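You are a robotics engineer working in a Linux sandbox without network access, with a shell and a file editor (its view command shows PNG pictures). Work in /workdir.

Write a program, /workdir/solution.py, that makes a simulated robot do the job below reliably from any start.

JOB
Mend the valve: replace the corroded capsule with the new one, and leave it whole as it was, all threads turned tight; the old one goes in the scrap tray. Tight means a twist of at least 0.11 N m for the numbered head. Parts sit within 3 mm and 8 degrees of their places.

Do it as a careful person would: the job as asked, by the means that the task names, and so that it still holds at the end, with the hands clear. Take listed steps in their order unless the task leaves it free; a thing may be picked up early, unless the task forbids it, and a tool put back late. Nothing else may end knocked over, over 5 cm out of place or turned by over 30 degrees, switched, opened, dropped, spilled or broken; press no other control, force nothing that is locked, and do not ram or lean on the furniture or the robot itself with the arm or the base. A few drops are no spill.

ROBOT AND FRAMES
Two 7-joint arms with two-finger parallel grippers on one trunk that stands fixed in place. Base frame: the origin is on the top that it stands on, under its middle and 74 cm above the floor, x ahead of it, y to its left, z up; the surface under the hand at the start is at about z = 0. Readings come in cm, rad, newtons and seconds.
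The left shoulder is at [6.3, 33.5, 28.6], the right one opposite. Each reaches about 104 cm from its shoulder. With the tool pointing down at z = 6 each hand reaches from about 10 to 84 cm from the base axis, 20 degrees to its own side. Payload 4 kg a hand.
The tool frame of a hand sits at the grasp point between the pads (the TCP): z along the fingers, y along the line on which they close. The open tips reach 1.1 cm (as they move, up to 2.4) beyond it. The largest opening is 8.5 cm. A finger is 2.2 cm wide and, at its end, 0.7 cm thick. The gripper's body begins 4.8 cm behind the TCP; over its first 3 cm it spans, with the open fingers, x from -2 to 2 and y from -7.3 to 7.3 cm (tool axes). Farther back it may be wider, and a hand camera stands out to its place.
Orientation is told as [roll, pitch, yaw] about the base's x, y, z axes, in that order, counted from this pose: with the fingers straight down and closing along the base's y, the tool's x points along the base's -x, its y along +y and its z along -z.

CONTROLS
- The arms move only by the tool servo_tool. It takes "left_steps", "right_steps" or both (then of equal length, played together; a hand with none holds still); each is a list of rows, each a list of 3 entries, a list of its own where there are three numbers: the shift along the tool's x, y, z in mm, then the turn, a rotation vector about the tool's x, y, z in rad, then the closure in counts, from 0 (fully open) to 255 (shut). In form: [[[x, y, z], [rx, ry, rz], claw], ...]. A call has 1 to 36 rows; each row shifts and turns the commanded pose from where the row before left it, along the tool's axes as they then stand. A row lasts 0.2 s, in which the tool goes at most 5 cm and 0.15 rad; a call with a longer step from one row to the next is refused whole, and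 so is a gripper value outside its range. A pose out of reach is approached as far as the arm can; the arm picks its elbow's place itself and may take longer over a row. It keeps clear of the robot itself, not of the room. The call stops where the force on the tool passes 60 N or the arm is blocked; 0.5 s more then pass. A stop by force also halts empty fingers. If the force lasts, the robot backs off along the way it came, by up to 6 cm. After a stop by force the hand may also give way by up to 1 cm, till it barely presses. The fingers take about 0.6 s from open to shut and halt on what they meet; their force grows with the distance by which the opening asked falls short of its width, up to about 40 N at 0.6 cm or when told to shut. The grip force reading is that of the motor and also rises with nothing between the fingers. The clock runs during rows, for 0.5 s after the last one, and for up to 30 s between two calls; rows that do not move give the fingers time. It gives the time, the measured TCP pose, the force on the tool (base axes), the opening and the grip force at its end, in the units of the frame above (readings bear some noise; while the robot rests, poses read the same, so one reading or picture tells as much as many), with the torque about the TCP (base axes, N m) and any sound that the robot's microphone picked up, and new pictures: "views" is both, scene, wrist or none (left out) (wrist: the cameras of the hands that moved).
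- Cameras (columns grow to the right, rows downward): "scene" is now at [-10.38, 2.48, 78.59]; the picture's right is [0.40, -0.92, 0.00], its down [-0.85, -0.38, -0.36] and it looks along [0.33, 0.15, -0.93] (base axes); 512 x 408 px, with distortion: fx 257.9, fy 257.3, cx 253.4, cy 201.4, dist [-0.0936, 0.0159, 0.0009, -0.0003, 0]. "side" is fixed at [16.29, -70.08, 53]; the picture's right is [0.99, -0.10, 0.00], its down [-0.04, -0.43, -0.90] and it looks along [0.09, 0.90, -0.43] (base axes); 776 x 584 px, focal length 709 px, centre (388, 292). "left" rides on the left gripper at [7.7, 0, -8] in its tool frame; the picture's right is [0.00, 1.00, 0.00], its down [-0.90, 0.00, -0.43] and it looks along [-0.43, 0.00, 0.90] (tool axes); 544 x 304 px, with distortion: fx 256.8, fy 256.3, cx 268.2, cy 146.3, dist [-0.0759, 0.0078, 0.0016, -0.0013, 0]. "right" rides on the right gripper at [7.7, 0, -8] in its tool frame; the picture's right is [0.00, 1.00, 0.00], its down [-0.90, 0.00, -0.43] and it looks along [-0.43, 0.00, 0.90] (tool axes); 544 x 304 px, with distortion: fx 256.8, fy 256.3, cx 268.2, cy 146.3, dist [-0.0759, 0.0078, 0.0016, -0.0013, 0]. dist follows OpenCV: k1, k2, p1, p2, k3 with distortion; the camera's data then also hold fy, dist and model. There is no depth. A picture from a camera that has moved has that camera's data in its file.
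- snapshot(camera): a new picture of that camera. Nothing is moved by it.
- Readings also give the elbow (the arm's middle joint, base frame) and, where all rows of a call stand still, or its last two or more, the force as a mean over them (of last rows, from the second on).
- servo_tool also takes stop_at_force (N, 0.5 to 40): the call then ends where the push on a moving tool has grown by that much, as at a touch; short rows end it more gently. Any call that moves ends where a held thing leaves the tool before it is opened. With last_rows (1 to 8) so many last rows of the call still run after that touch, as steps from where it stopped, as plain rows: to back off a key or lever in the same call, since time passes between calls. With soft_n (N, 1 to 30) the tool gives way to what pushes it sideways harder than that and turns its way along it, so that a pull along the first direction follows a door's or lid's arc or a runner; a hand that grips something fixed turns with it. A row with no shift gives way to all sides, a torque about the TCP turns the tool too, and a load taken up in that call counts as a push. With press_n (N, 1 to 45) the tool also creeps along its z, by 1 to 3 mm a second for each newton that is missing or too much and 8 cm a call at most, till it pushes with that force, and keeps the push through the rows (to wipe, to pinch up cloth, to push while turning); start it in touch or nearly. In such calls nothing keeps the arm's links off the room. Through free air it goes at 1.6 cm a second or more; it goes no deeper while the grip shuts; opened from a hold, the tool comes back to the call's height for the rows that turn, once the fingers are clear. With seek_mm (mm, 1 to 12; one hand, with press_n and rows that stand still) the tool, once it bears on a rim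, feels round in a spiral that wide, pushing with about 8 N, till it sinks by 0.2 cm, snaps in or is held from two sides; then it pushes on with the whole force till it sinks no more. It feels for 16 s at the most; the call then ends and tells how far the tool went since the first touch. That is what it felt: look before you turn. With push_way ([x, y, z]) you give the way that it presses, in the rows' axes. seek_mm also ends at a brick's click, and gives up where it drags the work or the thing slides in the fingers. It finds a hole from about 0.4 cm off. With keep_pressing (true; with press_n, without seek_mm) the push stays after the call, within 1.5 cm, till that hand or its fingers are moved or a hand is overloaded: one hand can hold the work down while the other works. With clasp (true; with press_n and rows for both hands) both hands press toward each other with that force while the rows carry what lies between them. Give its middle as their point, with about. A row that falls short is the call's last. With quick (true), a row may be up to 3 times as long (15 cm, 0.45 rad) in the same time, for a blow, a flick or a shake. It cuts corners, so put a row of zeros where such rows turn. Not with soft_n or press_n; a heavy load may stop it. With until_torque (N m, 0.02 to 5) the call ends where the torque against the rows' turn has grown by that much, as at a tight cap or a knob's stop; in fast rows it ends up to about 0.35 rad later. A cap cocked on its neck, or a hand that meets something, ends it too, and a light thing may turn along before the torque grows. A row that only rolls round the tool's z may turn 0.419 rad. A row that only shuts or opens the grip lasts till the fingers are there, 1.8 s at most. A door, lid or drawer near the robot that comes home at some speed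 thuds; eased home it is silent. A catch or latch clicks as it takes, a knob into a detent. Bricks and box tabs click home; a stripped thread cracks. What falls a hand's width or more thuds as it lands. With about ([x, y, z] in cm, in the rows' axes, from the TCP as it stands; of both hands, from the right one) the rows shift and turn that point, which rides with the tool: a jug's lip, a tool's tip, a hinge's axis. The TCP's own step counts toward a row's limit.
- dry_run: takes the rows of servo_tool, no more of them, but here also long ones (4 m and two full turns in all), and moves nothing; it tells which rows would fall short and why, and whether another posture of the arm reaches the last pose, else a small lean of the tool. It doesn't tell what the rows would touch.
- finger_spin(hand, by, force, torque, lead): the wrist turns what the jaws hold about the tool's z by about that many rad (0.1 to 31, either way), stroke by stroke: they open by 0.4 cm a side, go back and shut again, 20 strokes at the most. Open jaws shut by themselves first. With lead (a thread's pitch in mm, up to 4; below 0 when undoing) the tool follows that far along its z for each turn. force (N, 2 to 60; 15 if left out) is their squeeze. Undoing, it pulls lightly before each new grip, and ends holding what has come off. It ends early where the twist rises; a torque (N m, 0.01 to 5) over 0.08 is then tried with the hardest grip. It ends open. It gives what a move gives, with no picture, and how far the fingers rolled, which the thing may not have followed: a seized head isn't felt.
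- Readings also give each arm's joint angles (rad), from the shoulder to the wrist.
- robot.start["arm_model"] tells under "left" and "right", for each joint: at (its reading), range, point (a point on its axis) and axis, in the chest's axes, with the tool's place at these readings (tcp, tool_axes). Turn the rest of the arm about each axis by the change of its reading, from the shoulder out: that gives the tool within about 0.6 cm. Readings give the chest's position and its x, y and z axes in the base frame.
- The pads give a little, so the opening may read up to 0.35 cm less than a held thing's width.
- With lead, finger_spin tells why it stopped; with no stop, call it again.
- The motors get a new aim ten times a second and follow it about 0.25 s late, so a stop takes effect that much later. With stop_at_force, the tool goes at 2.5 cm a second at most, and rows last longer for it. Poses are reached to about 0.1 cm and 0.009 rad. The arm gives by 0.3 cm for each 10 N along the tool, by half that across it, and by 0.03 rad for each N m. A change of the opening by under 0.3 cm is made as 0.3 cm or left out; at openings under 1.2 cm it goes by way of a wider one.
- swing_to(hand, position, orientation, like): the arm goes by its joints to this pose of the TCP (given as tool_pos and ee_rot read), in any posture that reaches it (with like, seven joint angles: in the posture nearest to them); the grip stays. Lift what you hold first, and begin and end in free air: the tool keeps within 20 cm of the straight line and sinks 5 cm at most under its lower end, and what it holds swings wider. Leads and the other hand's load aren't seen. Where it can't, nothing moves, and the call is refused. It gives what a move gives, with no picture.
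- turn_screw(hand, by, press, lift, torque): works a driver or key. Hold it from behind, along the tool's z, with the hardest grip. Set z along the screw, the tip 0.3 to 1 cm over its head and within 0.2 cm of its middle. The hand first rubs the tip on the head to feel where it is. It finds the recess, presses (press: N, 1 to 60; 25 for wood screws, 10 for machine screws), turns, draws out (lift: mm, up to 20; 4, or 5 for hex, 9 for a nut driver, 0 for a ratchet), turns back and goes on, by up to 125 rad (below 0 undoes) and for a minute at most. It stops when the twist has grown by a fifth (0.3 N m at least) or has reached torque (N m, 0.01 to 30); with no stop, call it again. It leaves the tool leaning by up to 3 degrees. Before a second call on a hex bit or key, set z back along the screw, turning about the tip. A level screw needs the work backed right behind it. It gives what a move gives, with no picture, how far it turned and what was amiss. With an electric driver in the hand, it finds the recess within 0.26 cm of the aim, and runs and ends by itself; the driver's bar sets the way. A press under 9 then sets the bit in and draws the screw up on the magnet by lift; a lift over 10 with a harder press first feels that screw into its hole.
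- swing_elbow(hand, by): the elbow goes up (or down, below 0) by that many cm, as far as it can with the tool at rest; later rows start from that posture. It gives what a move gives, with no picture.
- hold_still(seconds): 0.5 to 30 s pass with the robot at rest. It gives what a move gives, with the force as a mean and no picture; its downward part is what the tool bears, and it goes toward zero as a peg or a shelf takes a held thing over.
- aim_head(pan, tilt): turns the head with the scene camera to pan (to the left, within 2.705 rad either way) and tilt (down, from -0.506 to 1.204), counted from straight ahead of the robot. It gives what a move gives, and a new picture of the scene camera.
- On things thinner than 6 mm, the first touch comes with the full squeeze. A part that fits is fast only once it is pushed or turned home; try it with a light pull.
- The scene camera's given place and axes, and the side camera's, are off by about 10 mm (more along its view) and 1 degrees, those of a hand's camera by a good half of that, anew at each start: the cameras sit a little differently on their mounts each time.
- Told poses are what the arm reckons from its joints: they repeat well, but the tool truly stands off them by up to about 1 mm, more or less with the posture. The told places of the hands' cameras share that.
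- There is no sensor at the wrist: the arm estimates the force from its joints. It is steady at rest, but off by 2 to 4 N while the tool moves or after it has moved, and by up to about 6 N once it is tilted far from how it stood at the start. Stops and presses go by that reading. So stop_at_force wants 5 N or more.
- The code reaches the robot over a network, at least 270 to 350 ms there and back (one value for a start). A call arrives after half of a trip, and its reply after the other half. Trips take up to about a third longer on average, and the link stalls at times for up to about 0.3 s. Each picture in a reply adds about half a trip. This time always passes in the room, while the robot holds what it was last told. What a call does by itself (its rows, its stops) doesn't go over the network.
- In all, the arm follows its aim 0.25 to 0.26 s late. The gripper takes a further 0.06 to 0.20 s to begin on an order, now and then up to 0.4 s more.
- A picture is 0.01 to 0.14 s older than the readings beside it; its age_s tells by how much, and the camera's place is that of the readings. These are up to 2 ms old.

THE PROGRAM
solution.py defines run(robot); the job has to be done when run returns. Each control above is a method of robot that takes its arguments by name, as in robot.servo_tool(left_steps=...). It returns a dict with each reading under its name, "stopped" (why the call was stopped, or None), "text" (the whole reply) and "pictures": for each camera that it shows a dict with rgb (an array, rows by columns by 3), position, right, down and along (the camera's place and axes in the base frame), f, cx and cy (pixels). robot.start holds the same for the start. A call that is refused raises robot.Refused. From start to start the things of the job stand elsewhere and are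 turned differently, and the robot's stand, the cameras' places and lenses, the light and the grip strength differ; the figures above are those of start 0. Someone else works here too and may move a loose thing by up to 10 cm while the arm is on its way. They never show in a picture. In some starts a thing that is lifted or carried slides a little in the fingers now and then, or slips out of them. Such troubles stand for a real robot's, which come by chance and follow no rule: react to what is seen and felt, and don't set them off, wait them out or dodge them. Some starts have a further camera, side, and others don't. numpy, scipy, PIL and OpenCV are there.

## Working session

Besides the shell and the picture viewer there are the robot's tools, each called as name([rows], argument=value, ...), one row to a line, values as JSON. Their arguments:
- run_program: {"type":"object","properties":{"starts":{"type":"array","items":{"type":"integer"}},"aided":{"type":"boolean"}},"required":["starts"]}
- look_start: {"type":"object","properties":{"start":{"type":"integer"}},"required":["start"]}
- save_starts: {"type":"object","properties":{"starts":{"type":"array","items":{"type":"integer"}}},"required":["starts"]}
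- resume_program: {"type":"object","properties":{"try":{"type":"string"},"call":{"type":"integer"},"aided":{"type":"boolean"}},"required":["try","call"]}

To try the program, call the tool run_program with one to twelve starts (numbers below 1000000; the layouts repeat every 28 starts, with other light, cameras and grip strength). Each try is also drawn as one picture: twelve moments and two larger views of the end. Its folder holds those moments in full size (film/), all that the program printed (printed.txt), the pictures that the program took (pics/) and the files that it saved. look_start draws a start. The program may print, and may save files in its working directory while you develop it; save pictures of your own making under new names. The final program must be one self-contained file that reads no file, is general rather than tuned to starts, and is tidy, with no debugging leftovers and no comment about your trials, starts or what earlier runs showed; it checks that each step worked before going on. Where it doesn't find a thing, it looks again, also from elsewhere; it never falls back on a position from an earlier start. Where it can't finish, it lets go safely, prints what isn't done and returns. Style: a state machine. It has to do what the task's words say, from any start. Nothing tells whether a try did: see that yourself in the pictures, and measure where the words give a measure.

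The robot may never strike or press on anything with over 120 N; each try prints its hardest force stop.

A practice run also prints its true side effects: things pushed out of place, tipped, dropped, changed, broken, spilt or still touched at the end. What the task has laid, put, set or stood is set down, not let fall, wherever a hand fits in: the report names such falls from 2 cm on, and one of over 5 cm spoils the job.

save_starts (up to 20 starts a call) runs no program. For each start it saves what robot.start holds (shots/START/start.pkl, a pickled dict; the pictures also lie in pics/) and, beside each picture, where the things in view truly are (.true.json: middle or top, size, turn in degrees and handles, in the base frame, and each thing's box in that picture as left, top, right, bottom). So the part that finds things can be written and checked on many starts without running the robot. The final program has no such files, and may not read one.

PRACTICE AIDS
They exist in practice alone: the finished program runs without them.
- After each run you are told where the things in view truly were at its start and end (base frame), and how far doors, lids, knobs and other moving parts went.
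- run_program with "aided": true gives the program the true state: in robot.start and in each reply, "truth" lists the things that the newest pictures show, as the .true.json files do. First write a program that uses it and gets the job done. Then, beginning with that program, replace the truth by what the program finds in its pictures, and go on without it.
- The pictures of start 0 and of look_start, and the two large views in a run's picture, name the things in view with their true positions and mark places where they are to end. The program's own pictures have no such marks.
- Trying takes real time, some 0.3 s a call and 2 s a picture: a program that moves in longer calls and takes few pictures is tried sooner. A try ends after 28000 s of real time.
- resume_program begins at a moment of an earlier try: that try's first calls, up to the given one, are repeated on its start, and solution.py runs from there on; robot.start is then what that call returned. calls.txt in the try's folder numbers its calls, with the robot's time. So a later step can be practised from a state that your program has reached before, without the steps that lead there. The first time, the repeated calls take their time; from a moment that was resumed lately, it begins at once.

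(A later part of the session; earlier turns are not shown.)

View /workdir/v/m1.png

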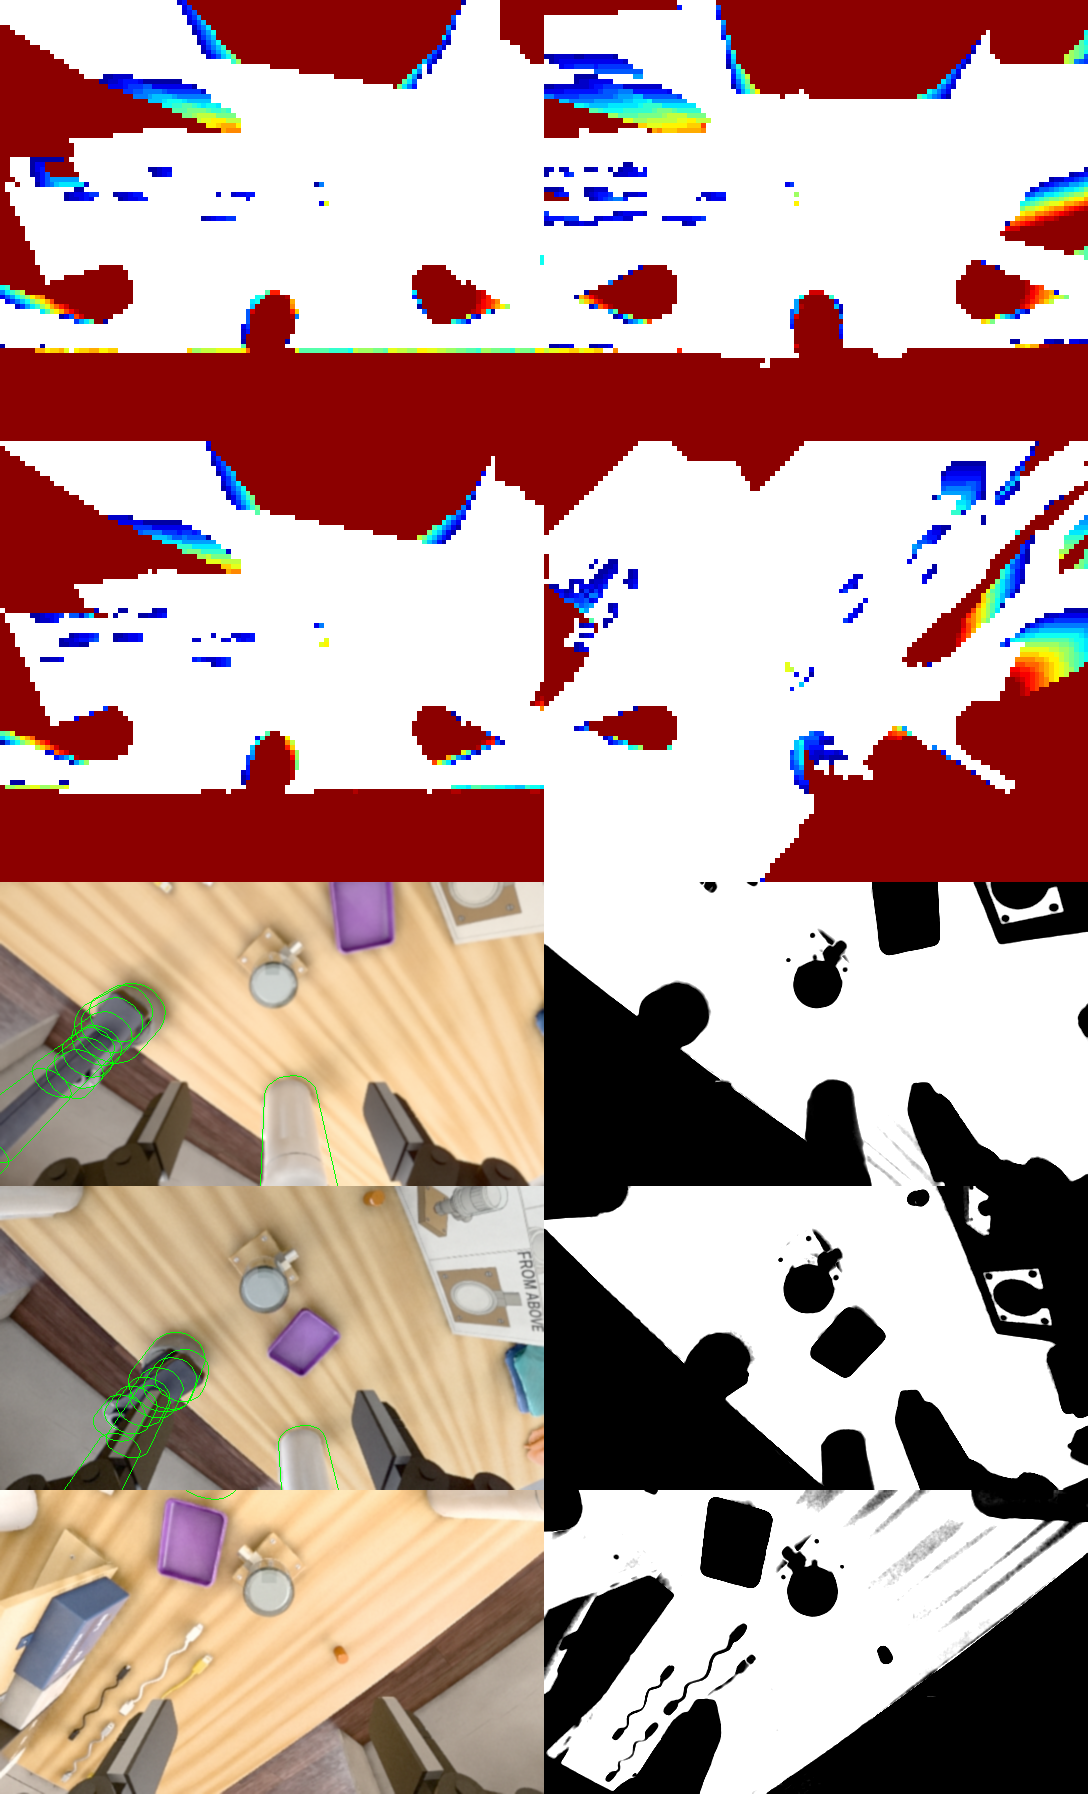

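```bash
cd /workdir && ls dev && cat dev/p1_vision.py
```

```text
a1.py
col.pkl
data.py
e1.py
e10.py
e2.py
e3.py
e4.py
e5.py
e6.py
e7.py
e8.py
e9.py
e_tol.py
lib0.py
lib1.py
mont.py
mounts.json
mounts_true.json
p1_vision.py
p2_arm.py
p3_space.py
spy.py
t_cal.py
t_cal2.py
t_col.py
t_det.py
t_fing.py
t_hand.py
t_map.py
t_res.py
t_true.py
t_wood.py
v0.py
"""Replace the corroded capsule of the valve. Lengths are in cm and angles in rad, in the base frame."""
from dataclasses import dataclass

import cv2
import numpy as np
from scipy import ndimage
from scipy.optimize import least_squares
from scipy.spatial.transform import Rotation

AHEAD, LEFT, UP = np.eye(3)


@dataclass(frozen=True)
class Part:
    name: str
    radius: float
    height: float
    bevel: float    # chamfer round the top
    seat: float     # height of its foot when it is fitted to the valve
    bare: float     # length above its foot that the fingers leave free
    tint: str


GUARD = Part("tamper guard", 2.8, 6.0, 0.2, 7.8, 2.6, "smoke")
HEAD = Part("numbered head", 2.35, 4.2, 0.25, 8.8, 1.2, "white")
CUP = Part("pressure cup", 1.4, 1.7, 0.05, 10.7, 0.2, "black")
OLD = Part("corroded capsule", 1.0, 3.2, 0.05, 8.8, 1.7, "green")
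NEW = Part("new capsule", 1.0, 3.2, 0.05, 8.8, 1.7, "copper")


@dataclass
class Pose:
    """Middle of a part, and its axis from foot to top."""
    centre: np.ndarray
    axis: np.ndarray

    @property
    def lying(self):
        return abs(self.axis[2]) < 0.5


# ---------------------------------------------------------------- geometry

def unit(v):
    return v / np.maximum(np.linalg.norm(v, axis=-1, keepdims=True), 1e-9)


def turn(vector):
    return Rotation.from_rotvec(vector).as_matrix()


def level(heading):
    return np.stack([np.cos(heading), np.sin(heading), np.zeros_like(heading)], -1)


def across(axis):
    """Two unit vectors square to the axis and to each other."""
    u = unit(np.cross(axis, [0.53, 0.81, 0.25]))
    return u, np.cross(axis, u)


def grid(*ranges):
    return np.stack(np.meshgrid(*ranges, indexing="ij"), -1).reshape(-1, len(ranges))


def drum(centre, radius, height, axis=UP):
    """Points round both ends of a cylinder."""
    u, v = across(axis)
    rim = radius * level(np.arange(24) * np.pi / 12) @ np.array([u, v, axis])
    return np.vstack([centre + rim + axis * height / 2, centre + rim - axis * height / 2])


def standing(part, spot, foot=0.0):
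    return Pose(np.array([spot[0], spot[1], foot + part.height / 2]), UP)


def tip_length(width):
    """How far the finger tips reach beyond the TCP at this opening."""
    sine = 0.651 - (8.5 - width) / 11.43
    return 1.1 + 5.715 * (np.sqrt(1 - sine ** 2) - 0.759)


def ramp(x, zero, one):
    return np.clip((x - zero) / (one - zero), 0, 1).astype(np.float32)


# ---------------------------------------------------------------- pictures

class View:
    """A picture with its camera, its colours sorted into tints, and a mask of what is hidden."""

    def __init__(self, picture, mount=np.zeros(6)):
        self.picture = picture
        self.rgb = cv2.GaussianBlur(np.asarray(picture["rgb"], np.float32)[..., :3], (0, 0), 0.7)
        self.clear = np.ones(self.rgb.shape[:2], np.float32)
        self.focal = np.array([picture["f"], picture.get("fy", picture["f"])])
        self.remount(mount)
        self.tints = self.sort_colours()

    def remount(self, mount):
        """Correct the told camera by a shift and a turn in its own axes."""
        told = self.picture
        axes = np.array([told["right"], told["down"], told["along"]], float)
        self.origin = np.array(told["position"], float) + mount[:3] @ axes
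        self.axes = turn(mount[3:6]) @ axes

    def sort_colours(self):
        """Membership from 0 to 1 in each tint, judged against the colour of the wooden top."""
        log = np.log(self.rgb + 4)
        colour = np.stack([log[..., 0] - log[..., 1], log[..., 1] - log[..., 2], log[..., 1]])
        wooden = (abs(colour[0] - 0.28) < 0.2) & (abs(colour[1] - 0.6) < 0.38) & (self.rgb[..., 0] > 100)
        wood = np.median(colour[:, wooden], 1) if wooden.any() else np.array([0.25, 0.45, 5.0])
        red, yellow, light = colour - wood[:, None, None]
        rust = red + 0.15 * np.clip(light, -0.7, 1)
        pale = ramp(yellow, -0.14, -0.24) * ramp(yellow, -0.8, -0.65)
        return {
            "wood": ramp(abs(rust), 0.11, 0.06) * ramp(yellow, -0.26, -0.16)
            * ramp(yellow + 0.6 * light, 0.45, 0.25) * ramp(light, -0.85, -0.6),
            "copper": ramp(rust, 0.11, 0.2) * ramp(yellow, -0.2, 0.0),
            "purple": ramp(yellow, -0.6, -0.8) * ramp(red, -0.1, 0.05),
            "white": pale * ramp(red, -0.04, -0.1) * ramp(red, -0.42, -0.34) * ramp(light, -0.55, -0.2),
            "black": ramp(light, -0.55, -0.95) * ramp(red, 0.34, 0.24) * ramp(yellow, -0.85, -0.7),
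            "smoke": np.maximum(ramp(rust, -0.03, -0.08), ramp(light, -0.3, -0.55) * ramp(rust, 0.07, 0.02))
            * ramp(light, 0.25, 0.05) * ramp(light, -1.7, -1.3) * ramp(yellow, -0.8, -0.6),
            "green": ramp(cv2.GaussianBlur(red + wood[0], (0, 0), 1.2), 0.0, -0.07) * ramp(yellow, -0.7, -0.5),
        }

    def project(self, points):
        local = (np.asarray(points, float) - self.origin) @ self.axes.T
        x, y = (np.clip(local[..., i] / np.maximum(local[..., 2], 1e-3), -2, 2) for i in (0, 1))
        k1, k2, p1, p2, k3 = self.picture.get("dist", np.zeros(5))
        r2 = x * x + y * y
        gain = 1 + r2 * (k1 + r2 * (k2 + r2 * k3))
        bent = np.stack([x * gain + 2 * p1 * x * y + p2 * (r2 + 2 * x * x),
                         y * gain + 2 * p2 * x * y + p1 * (r2 + 2 * y * y)], -1)
        return bent * self.focal + [self.picture["cx"], self.picture["cy"]]

    @staticmethod
    def sample(image, pixels):
        """Values of the image at the pixels; zero outside it."""
        flat = pixels.reshape(-1, 2).astype(np.float32)
        padded = np.resize(flat, (len(flat) // 1024 + 1, 1024, 2))
        values = cv2.remap(image, padded, None, cv2.INTER_LINEAR)
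        return values.reshape(-1, *image.shape[2:])[:len(flat)].reshape(pixels.shape[:-1] + image.shape[2:])

    def hide(self, points):
        """Mask out the convex thing that these points span."""
        points = points[(points - self.origin) @ self.axes[2] > 0.3]
        if len(points) > 2:
            cv2.fillConvexPoly(self.clear, cv2.convexHull(np.round(self.project(points)).astype(np.int32)), 0)

    def hide_fingers(self, position, rotation, width):
        tip = tip_length(width) - 0.4
        side = [(width / 2 - 0.05, tip), (width / 2 + 1.2, tip), (width / 2 - 0.05, -6), (8, -4.8), (8, -6)]
        for sign in (-1, 1):
            self.hide(position + np.array([(x, sign * y, z) for x in (-1.2, 1.2) for y, z in side]) @ rotation.T)


def blob_scores(view, part, centres, axis):
    """For each centre, how well the part's tint fills its silhouette and stops there."""
    u, v = across(unit(centres - view.origin))
    ways = level(np.arange(16) * np.pi / 8)
    ways = ways[:, :1] * u[:, None] + ways[:, 1:2] * v[:, None]
    along = (ways @ axis)[..., None]
    rim = np.sign(along) * axis * part.height / 2 + part.radius * unit(ways - along * axis)
    rim, ways = (np.concatenate([a, (a + np.roll(a, 1, 1)) / 2], 1) for a in (rim, ways))

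    def share(offsets):
        pixels = view.project(centres[:, None] + offsets)
        clear = view.sample(view.clear, pixels)
        tint = view.sample(view.tints[part.tint], pixels)
        return (tint * clear).sum(1) / np.maximum(clear.sum(1), 1), clear.mean(1)

    inside, seen = share(np.concatenate([0.4 * rim[:, :16], 0.82 * rim], 1))
    outside, seen_round = share(rim + (0.25 + 0.1 * part.radius) * ways)
    return (inside - outside) * ramp(seen, 0.45, 0.7) * ramp(seen_round, 0.2, 0.4)


def best_blob(view, part, centres, axes):
    """The best of the given centres and axes, as (score, pose)."""
    blurred = cv2.blur(view.tints[part.tint] * view.clear, (5, 5))
    centres = centres[view.sample(blurred, view.project(centres)) > 0.3]
    best = 0.0, None
    for axis in axes if len(centres) else ():
        scores = blob_scores(view, part, centres, axis)
        if scores.max() > best[0]:
            best = scores.max(), Pose(centres[scores.argmax()], axis)
    return best


def outline(part, pose, eye):
    """Points of the part's silhouette, relative to its middle, with their outward normals."""
    axis = pose.axis
    height = (eye - pose.centre) @ axis
    u = eye - pose.centre - height * axis
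    grazing = np.arccos(min(1.0, part.radius / max(np.linalg.norm(u), 1e-6)))
    u = unit(u)
    frame = np.array([u, np.cross(axis, u), axis])
    angles = (np.arange(48) - 23.5) * np.pi / 24
    near = np.where((abs(angles) > grazing) == (height > 0), 1.0, -1.0)[:, None]
    radial = level(angles) @ frame
    sight = unit(pose.centre + part.radius * radial + near * axis * part.height / 2 - eye)
    normal = unit(np.cross(np.cross(axis, radial), sight))
    normal *= np.sign(np.sum(normal * (radial + near * axis), 1))[:, None]
    steep = (np.sum(normal * radial, 1) > normal @ axis)[:, None]
    inset = (near > 0) * part.bevel * np.where(steep, axis, radial)
    points = [part.radius * radial + near * axis * part.height / 2 - inset]
    normals = [normal]
    for side in level(np.array([-grazing, grazing])) @ frame if grazing > 0.3 else ():
        steps = np.linspace(-0.4, 0.4, 8)[:, None]
        points.append(part.radius * side + steps * part.height * axis)
        normals.append(np.tile(side, (8, 1)))
    return np.vstack(points), np.vstack(normals)


def find_edges(view, tint, points, normals, reach):
    """The edge of a tinted thing near each outline point: pixels, outward directions and weights."""
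    pixels = view.project(points)
    sight = unit(points - view.origin)
    tangent = unit(view.project(points + 0.01 * np.cross(sight, normals)) - pixels)
    outward = tangent[:, ::-1] * [1, -1]
    outward *= np.sign(np.sum(outward * (view.project(points + 0.01 * normals) - pixels), 1))[:, None]
    steps = np.arange(-reach - 2, reach + 2.1, 0.25)
    lines = pixels[:, None] + steps[:, None] * outward[:, None]
    colour, member, clear = (view.sample(a, lines) for a in (view.rgb, view.tints[tint], view.clear))
    slope = np.linalg.norm(colour[:, 10:-6] - colour[:, 6:-10], axis=-1)
    steps = steps[8:-8]
    belief = (slope * (0.1 + member[:, :-16]) * (1.1 - member[:, 16:]) * clear[:, :-16] * clear[:, 16:]
              * np.exp(-0.5 * (steps / reach) ** 2))
    mass = slope ** 3 * np.exp(-0.5 * (steps - steps[belief.argmax(1), None]) ** 2) + 1e-9
    offset = (mass * steps).sum(1) / mass.sum(1)
    return pixels + offset[:, None] * outward, outward, np.minimum(belief.max(1) / 10, 1)


def edge_errors(view, points, edges):
    pixels, outward, _ = edges
    return np.sum((view.project(points) - pixels) * outward, 1)


def softened(errors, weights):
    """Residuals for least squares in which a stray edge counts little."""
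    return 0.5 * np.sign(errors) * np.sqrt(weights * np.log1p((errors / 0.7) ** 2))


def fit_pose(view, part, pose, shifts, turns=()):
    """Move the pose onto the edges in the picture. Each of the shifts and turns is one freedom,
    as long as its likely error. Returns the share of the outline that fits, and the pose."""
    ways = np.zeros((len(shifts) + len(turns), 6))
    ways[:len(shifts), :3] = shifts
    ways[len(shifts):, 3:] = np.reshape(turns, (-1, 3))

    def moved(x):
        step = x @ ways
        return pose.centre + step[:3], turn(step[3:])

    x = np.zeros(len(ways))
    pixel = np.linalg.norm(pose.centre - view.origin) / view.focal[0]
    for reach in (max(3.0, 0.35 / pixel), max(2.0, 0.15 / pixel), 2.0):
        centre, spin = moved(x)
        points, normals = outline(part, Pose(centre, spin @ pose.axis), view.origin)
        edges = find_edges(view, part.tint, centre + points, normals, reach)
        body = points @ spin

        def errors(x):
            centre, spin = moved(x)
            return edge_errors(view, centre + body @ spin.T, edges)

        x = least_squares(lambda x: np.r_[softened(errors(x) * 2 / reach, edges[2]), x], x, ftol=1e-4).x
    centre, spin = moved(x)
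    seen = view.sample(view.clear, edges[0]).sum()
    return np.sum(edges[2] * (abs(errors(x)) < 1.2)) / max(seen, 20), Pose(centre, spin @ pose.axis)


def find_guard(view, around, radius, step):
    """The fitted guard within a radius of a spot, as (score, pose)."""
    span = np.arange(-radius, radius, step)
    middle = standing(GUARD, around, GUARD.seat).centre
    return best_blob(view, GUARD, middle + grid(span, span, [-1.0, 0.0, 1.0]), [UP])


def calibrate(views, around):
    """The camera's mount error and the valve's axis, from views of the fitted guard.
    Returns them with the typical misfit in pixels."""
    guess = np.r_[np.zeros(6), around, 0.0]
    doubt = np.array([0.6] * 3 + [0.01] * 3 + [5, 5, 0.5])
    poses = [find_guard(view, around, 3.0, 0.25)[1] for view in views]
    pairs = [(view, fit_pose(view, GUARD, pose, np.eye(3))[1]) for view, pose in zip(views, poses) if pose]
    x = guess
    for _ in range(3):
        sights = []
        for view, pose in pairs:
            points, normals = outline(GUARD, pose, view.origin)
            upper = points[:, 2] > -GUARD.height * 0.45
            edges = find_edges(view, GUARD.tint, pose.centre + points[upper], normals[upper], 2.0)
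            sights.append((view, points[upper], edges))

        def errors(x):
            for view, points, edges in sights:
                view.remount(x[:6])
                yield edge_errors(view, standing(GUARD, x[6:8], GUARD.seat).centre + points, edges) - x[8]

        weights = np.concatenate([edges[2] for _, _, edges in sights])
        x = least_squares(lambda x: np.r_[softened(np.concatenate(list(errors(x))), weights), (x - guess) / doubt],
                          x, x_scale=doubt).x
        misfit = np.median(abs(np.concatenate(list(errors(x)))))
        pairs = [(view, standing(GUARD, x[6:8], GUARD.seat)) for view, _ in pairs]
    return x[:6], x[6:8], misfit, x[8]
```

```bash
cd /workdir && cat dev/p2_arm.py dev/p3_space.py dev/spy.py
```

```text
# ---------------------------------------------------------------- the arms

DOWN = np.diag([-1.0, 1.0, -1.0])
SHOULDERS = {"left": np.array([6.3, 33.5, 28.6]), "right": np.array([6.3, -33.5, 28.6])}
TRAVEL_Z = 22.0
HIGH_Z = 33.0
TOUCH = 6.0


def tool_rotation(yaw, pitch=0.0):
    """The fingers close along a level line; the pitch leans the hand about that line."""
    return turn(yaw * UP) @ DOWN @ turn(pitch * LEFT)


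def yaw_and_pitch(rotation):
    return np.arctan2(-rotation[0, 1], rotation[1, 1]), np.arctan2(rotation[2, 0], -rotation[2, 2])


def wrapped(angle):
    return (angle + np.pi) % (2 * np.pi) - np.pi


class Slipped(Exception):
    """The held part has left the fingers."""


class Arm:
    """One arm, with the pose that it was last told (goal, goal_rotation) and its camera."""

    def __init__(self, robot, side):
        self.robot, self.side = robot, side
        self.sign = 1 if side == "right" else -1
        self.shoulder = SHOULDERS[side]
        self.mount = np.zeros(6)
        self.read(robot.start)
        self.goal, self.goal_rotation = self.position, self.rotation
        self.opening = min(self.width, 8.5)

    def read(self, reply):
        self.reply = reply
        value = lambda name: np.array(reply[f"{self.side}_{name}"], float)
        self.position, self.force, self.moment = value("tool_pos"), value("contact_force"), value("moment")
        self.rotation = Rotation.from_euler("xyz", value("ee_rot")).as_matrix() @ DOWN
        self.width = float(value("gripper_width"))
        self.last_joint = self.sign * value("joint angles")[6]

    def bearing(self, position):
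        return np.arctan2(position[1] - self.shoulder[1], position[0] - self.shoulder[0])

    def facing(self, position, wrist, pitch=0.0):
        """The tool's rotation at a position, with the last joint about this far from its middle."""
        return tool_rotation(self.bearing(position) + np.pi + wrist, pitch)

    def wrist_at(self, position, rotation):
        return wrapped(yaw_and_pitch(rotation)[0] - self.bearing(position) - np.pi)

    @property
    def wrist(self):
        return self.last_joint + wrapped(self.wrist_at(self.goal, self.goal_rotation) - self.last_joint)

    def rows(self, poses, step, angle=0.13):
        """Rows that lead straight from the goal through the poses."""
        rows, position, rotation = [], self.goal, self.goal_rotation
        closure = int(np.clip(round(255 * (1 - self.opening / 8.5)), 0, 255))
        for next_position, next_rotation in poses:
            shift = next_position - position
            spin = Rotation.from_matrix(rotation.T @ next_rotation).as_rotvec()
            count = int(max(np.linalg.norm(shift) / step, np.linalg.norm(spin) / angle)) + 1
            for i in range(count):
                local = shift @ rotation @ turn(spin * i / count)
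                rows.append([(10 * local / count).tolist(), (spin / count).tolist(), closure])
            position, rotation = next_position, next_rotation
        return rows

    def follow(self, poses, step=4.0, angle=0.13, **limits):
        """Go through the poses. Returns False if the arm was stopped on the way."""
        rows, start = self.rows(poses, step, angle), self.goal
        for first in range(0, len(rows), 36):
            self.read(self.robot.servo_tool(**{f"{self.side}_steps": rows[first:first + 36]}, **limits))
            if self.reply["stopped"]:
                break
        position, rotation = poses[-1]
        arrived = not self.reply["stopped"] and "out of reach" not in self.reply["text"]
        if arrived:
            trust = 0.3 if np.linalg.norm(self.force) < 4 else 0.0
            error = Rotation.from_matrix(rotation.T @ self.rotation).as_rotvec()
            self.goal = position + trust * (self.position - position)
            self.goal_rotation = rotation @ turn(trust * error)
        elif "stop_at_force" in limits and np.allclose(rotation, self.goal_rotation, atol=0.03):
            way = unit(position - start)
            self.goal, self.goal_rotation = start + way * ((self.position - start) @ way), rotation
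        else:
            self.goal, self.goal_rotation = self.position, self.rotation
        if "left the tool" in (self.reply["stopped"] or ""):
            raise Slipped()
        return arrived

    def move(self, position, rotation=None, **options):
        return self.follow([(position, self.goal_rotation if rotation is None else rotation)], **options)

    def feel(self, position, rotation=None, force=TOUCH, step=0.25):
        """Move slowly; returns False if something was touched before the end."""
        return self.move(position, rotation, step=step, stop_at_force=force)

    def route(self, position, rotation):
        """Poses that lead up, round the shoulder at a safe height, and down to the target."""
        height = max(self.goal[2], position[2], TRAVEL_Z)
        ends = [(np.linalg.norm((p - self.shoulder)[:2]), self.bearing(p), wrist, yaw_and_pitch(r)[1])
                for p, r, wrist in ((self.goal, self.goal_rotation, self.wrist),
                                    (position, rotation, self.wrist_at(position, rotation)))]
        change = abs(np.subtract(*ends)) / [3.5, 3.5 / max(ends[0][0], ends[1][0]), 0.11, 0.11]
        poses = []
        for radius, bearing, wrist, pitch in np.linspace(*ends, int(np.linalg.norm(change)) + 2):
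            place = np.r_[(self.shoulder + radius * level(bearing))[:2], height]
            poses.append((place, self.facing(place, wrist, pitch)))
        return poses + [(position, rotation)]

    def travel(self, position, rotation):
        return self.follow(self.route(position, rotation), step=4.5, angle=0.145)

    def reaches(self, poses):
        """Whether the arm can travel to the first of the poses and go straight on through the others."""
        route = self.route(*poses[0])
        rows = self.rows(route[:-1:4] + route[-2:] + list(poses[1:]), 1000, 10)
        return "every row" in self.robot.dry_run(**{f"{self.side}_steps": rows})["text"]

    def set_fingers(self, opening):
        self.opening = float(np.clip(opening, 0, 8.5))
        rows = self.rows([(self.goal, self.goal_rotation)], 1)
        self.read(self.robot.servo_tool(**{f"{self.side}_steps": rows}))

    def rest(self, seconds=0.5):
        self.read(self.robot.hold_still(seconds=seconds))

    def look(self):
        view = View(self.robot.snapshot(camera=self.side)["pictures"][self.side], self.mount)
        view.hide_fingers(self.position, self.rotation, self.width)
        return view

    def retire(self):
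        """Out of the way of the other arm and of the scene camera."""
        place = np.array([36.0, -56.0 * self.sign, 42.0])
        self.travel(place, self.facing(place, np.clip(self.wrist, -1, 1)))


# ---------------------------------------------------------------- free space

# Obstacles of known shape are upright posts: x, y, radius, bottom, top.
ROBOT_POSTS = ([(0, 0, 5.0, 0, 9.5)] + [(x, 0, 3.4, 9.0, 12.5) for x in (-9, -6, -3, 0, 3, 5.5)]
               + [(-0.2 * z + 2, 0, 2.6, z, z + 8) for z in (12, 20, 28, 36)]
               + [(x, y, 5.5, 0, 36) for x, y, _ in SHOULDERS.values()])


class Space:
    """How high things may stand on the top: no higher than any ray that ends on bare wood."""
    CORNER = np.array([-25.0, -55.0, 0.0])
    LEVELS = np.arange(29)

    def __init__(self):
        self.height = np.full((90, 111), 28)
        self.field = None

    def carve(self, view, margin=5):
        loose = cv2.dilate(np.maximum(view.tints["purple"], view.tints["copper"]), np.ones((7, 7)))
        bare = (np.maximum(view.tints["wood"], loose) * view.clear > 0.4).astype(np.uint8)
        bare = cv2.erode(cv2.medianBlur(bare, 5), np.ones((margin, margin)))
        _, labels, stats, _ = cv2.connectedComponentsWithStats(bare)
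        bare = (bare * (stats[labels, cv2.CC_STAT_AREA] > 6000)).astype(np.float32)
        voxels = np.argwhere(self.LEVELS < self.height[..., None])
        free = voxels[view.sample(bare, view.project(voxels + self.CORNER)) > 0.5]
        np.minimum.at(self.height, (free[:, 0], free[:, 1]), free[:, 2])
        self.field = None

    def room(self, points, posts):
        """Distance from each point to the nearest obstacle."""
        if self.field is None:
            self.field = ndimage.distance_transform_edt(self.LEVELS >= self.height[..., None])
        flat = points.reshape(-1, 3)
        room = ndimage.map_coordinates(self.field, (flat - self.CORNER).T, order=1, mode="nearest")
        room += np.maximum(flat[:, 2] - self.LEVELS[-1], 0) - 0.3
        for x, y, radius, bottom, top in ROBOT_POSTS + posts:
            beside = np.hypot(flat[:, 0] - x, flat[:, 1] - y) - radius
            beyond = np.maximum(bottom - flat[:, 2], flat[:, 2] - top)
            outside = np.hypot(np.maximum(beside, 0), np.maximum(beyond, 0))
            room = np.minimum(room, outside + np.minimum(np.maximum(beside, beyond), 0))
        return room.reshape(points.shape[:-1])


# ======== development only
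import json as _json
_LOG = open('log.txt', 'w'); _REC = open('rec.jsonl', 'w'); TR = {}; _SEEN = {}
def log(*a): print(*[np.round(x, 2) if isinstance(x, (np.ndarray, float)) else x for x in a], file=_LOG, flush=True)
def C(n): return np.array(TR[n].get('centre', TR[n].get('top')), float)
TN = {GUARD: 'tamper guard', HEAD: 'numbered head', CUP: 'pressure cup', OLD: 'corroded capsule', NEW: 'capsule'}
class Spy:
    def __init__(s, robot):
        s.r = robot; s.start = robot.start; s.Refused = robot.Refused; s.n = 0; s.last = {}; s.note('start', {}, robot.start)
    def note(s, name, k, o):
        s.last.update({a: b for a, b in o.items() if a.startswith(('left_', 'right_'))})
        for cam, pc in (o.get('pictures') or {}).items():
            _REC.write(_json.dumps(dict(cam=cam, position=list(map(float, pc['position'])), clock=o.get('clock'), truth=o.get('truth'), **s.last))+'\n'); _REC.flush()
        for t in o.get('truth') or []:
            TR[t['name']] = t
            if not any(w in t['name'] for w in ('lead', 'shirt', 'leaflet', 'cloth')) and t['name'] != 'scrap':
                key = (t.get('centre', t.get('top')), t.get('yaw'), t.get('tilt'))
                if _SEEN.get(t['name']) != key: _SEEN[t['name']] = key; log('      T', s.n, t['name'], *key)
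        if name == 'servo_tool':
            n = 'left' if 'left_steps' in k else 'right'
            extra = [l[:150] for l in o['text'].split('\n') if not l.startswith(('left_', 'right_', 'chest', 'head pan', 'clock', 'right joints', 'left joints')) and l != o['stopped']]
            if extra or o['stopped'] or VERBOSE:
                log('   #', s.n, n[0], o['clock'], o[n+'_tool_pos'], o[n+'_ee_rot'], 'F', o[n+'_contact_force'], 'Mz', o[n+'_moment'][2], 'w', o[n+'_gripper_width'], (o['stopped'] or '').replace('the force on the tool changed by as much as was asked', 'TOUCH').split(';')[0][:110], extra or '')
    def __getattr__(s, name):
        def call(**k):
            o = getattr(s.r, name)(**k); s.n += 1; s.note(name, k, o)
            return o
        return call
VERBOSE = False
```

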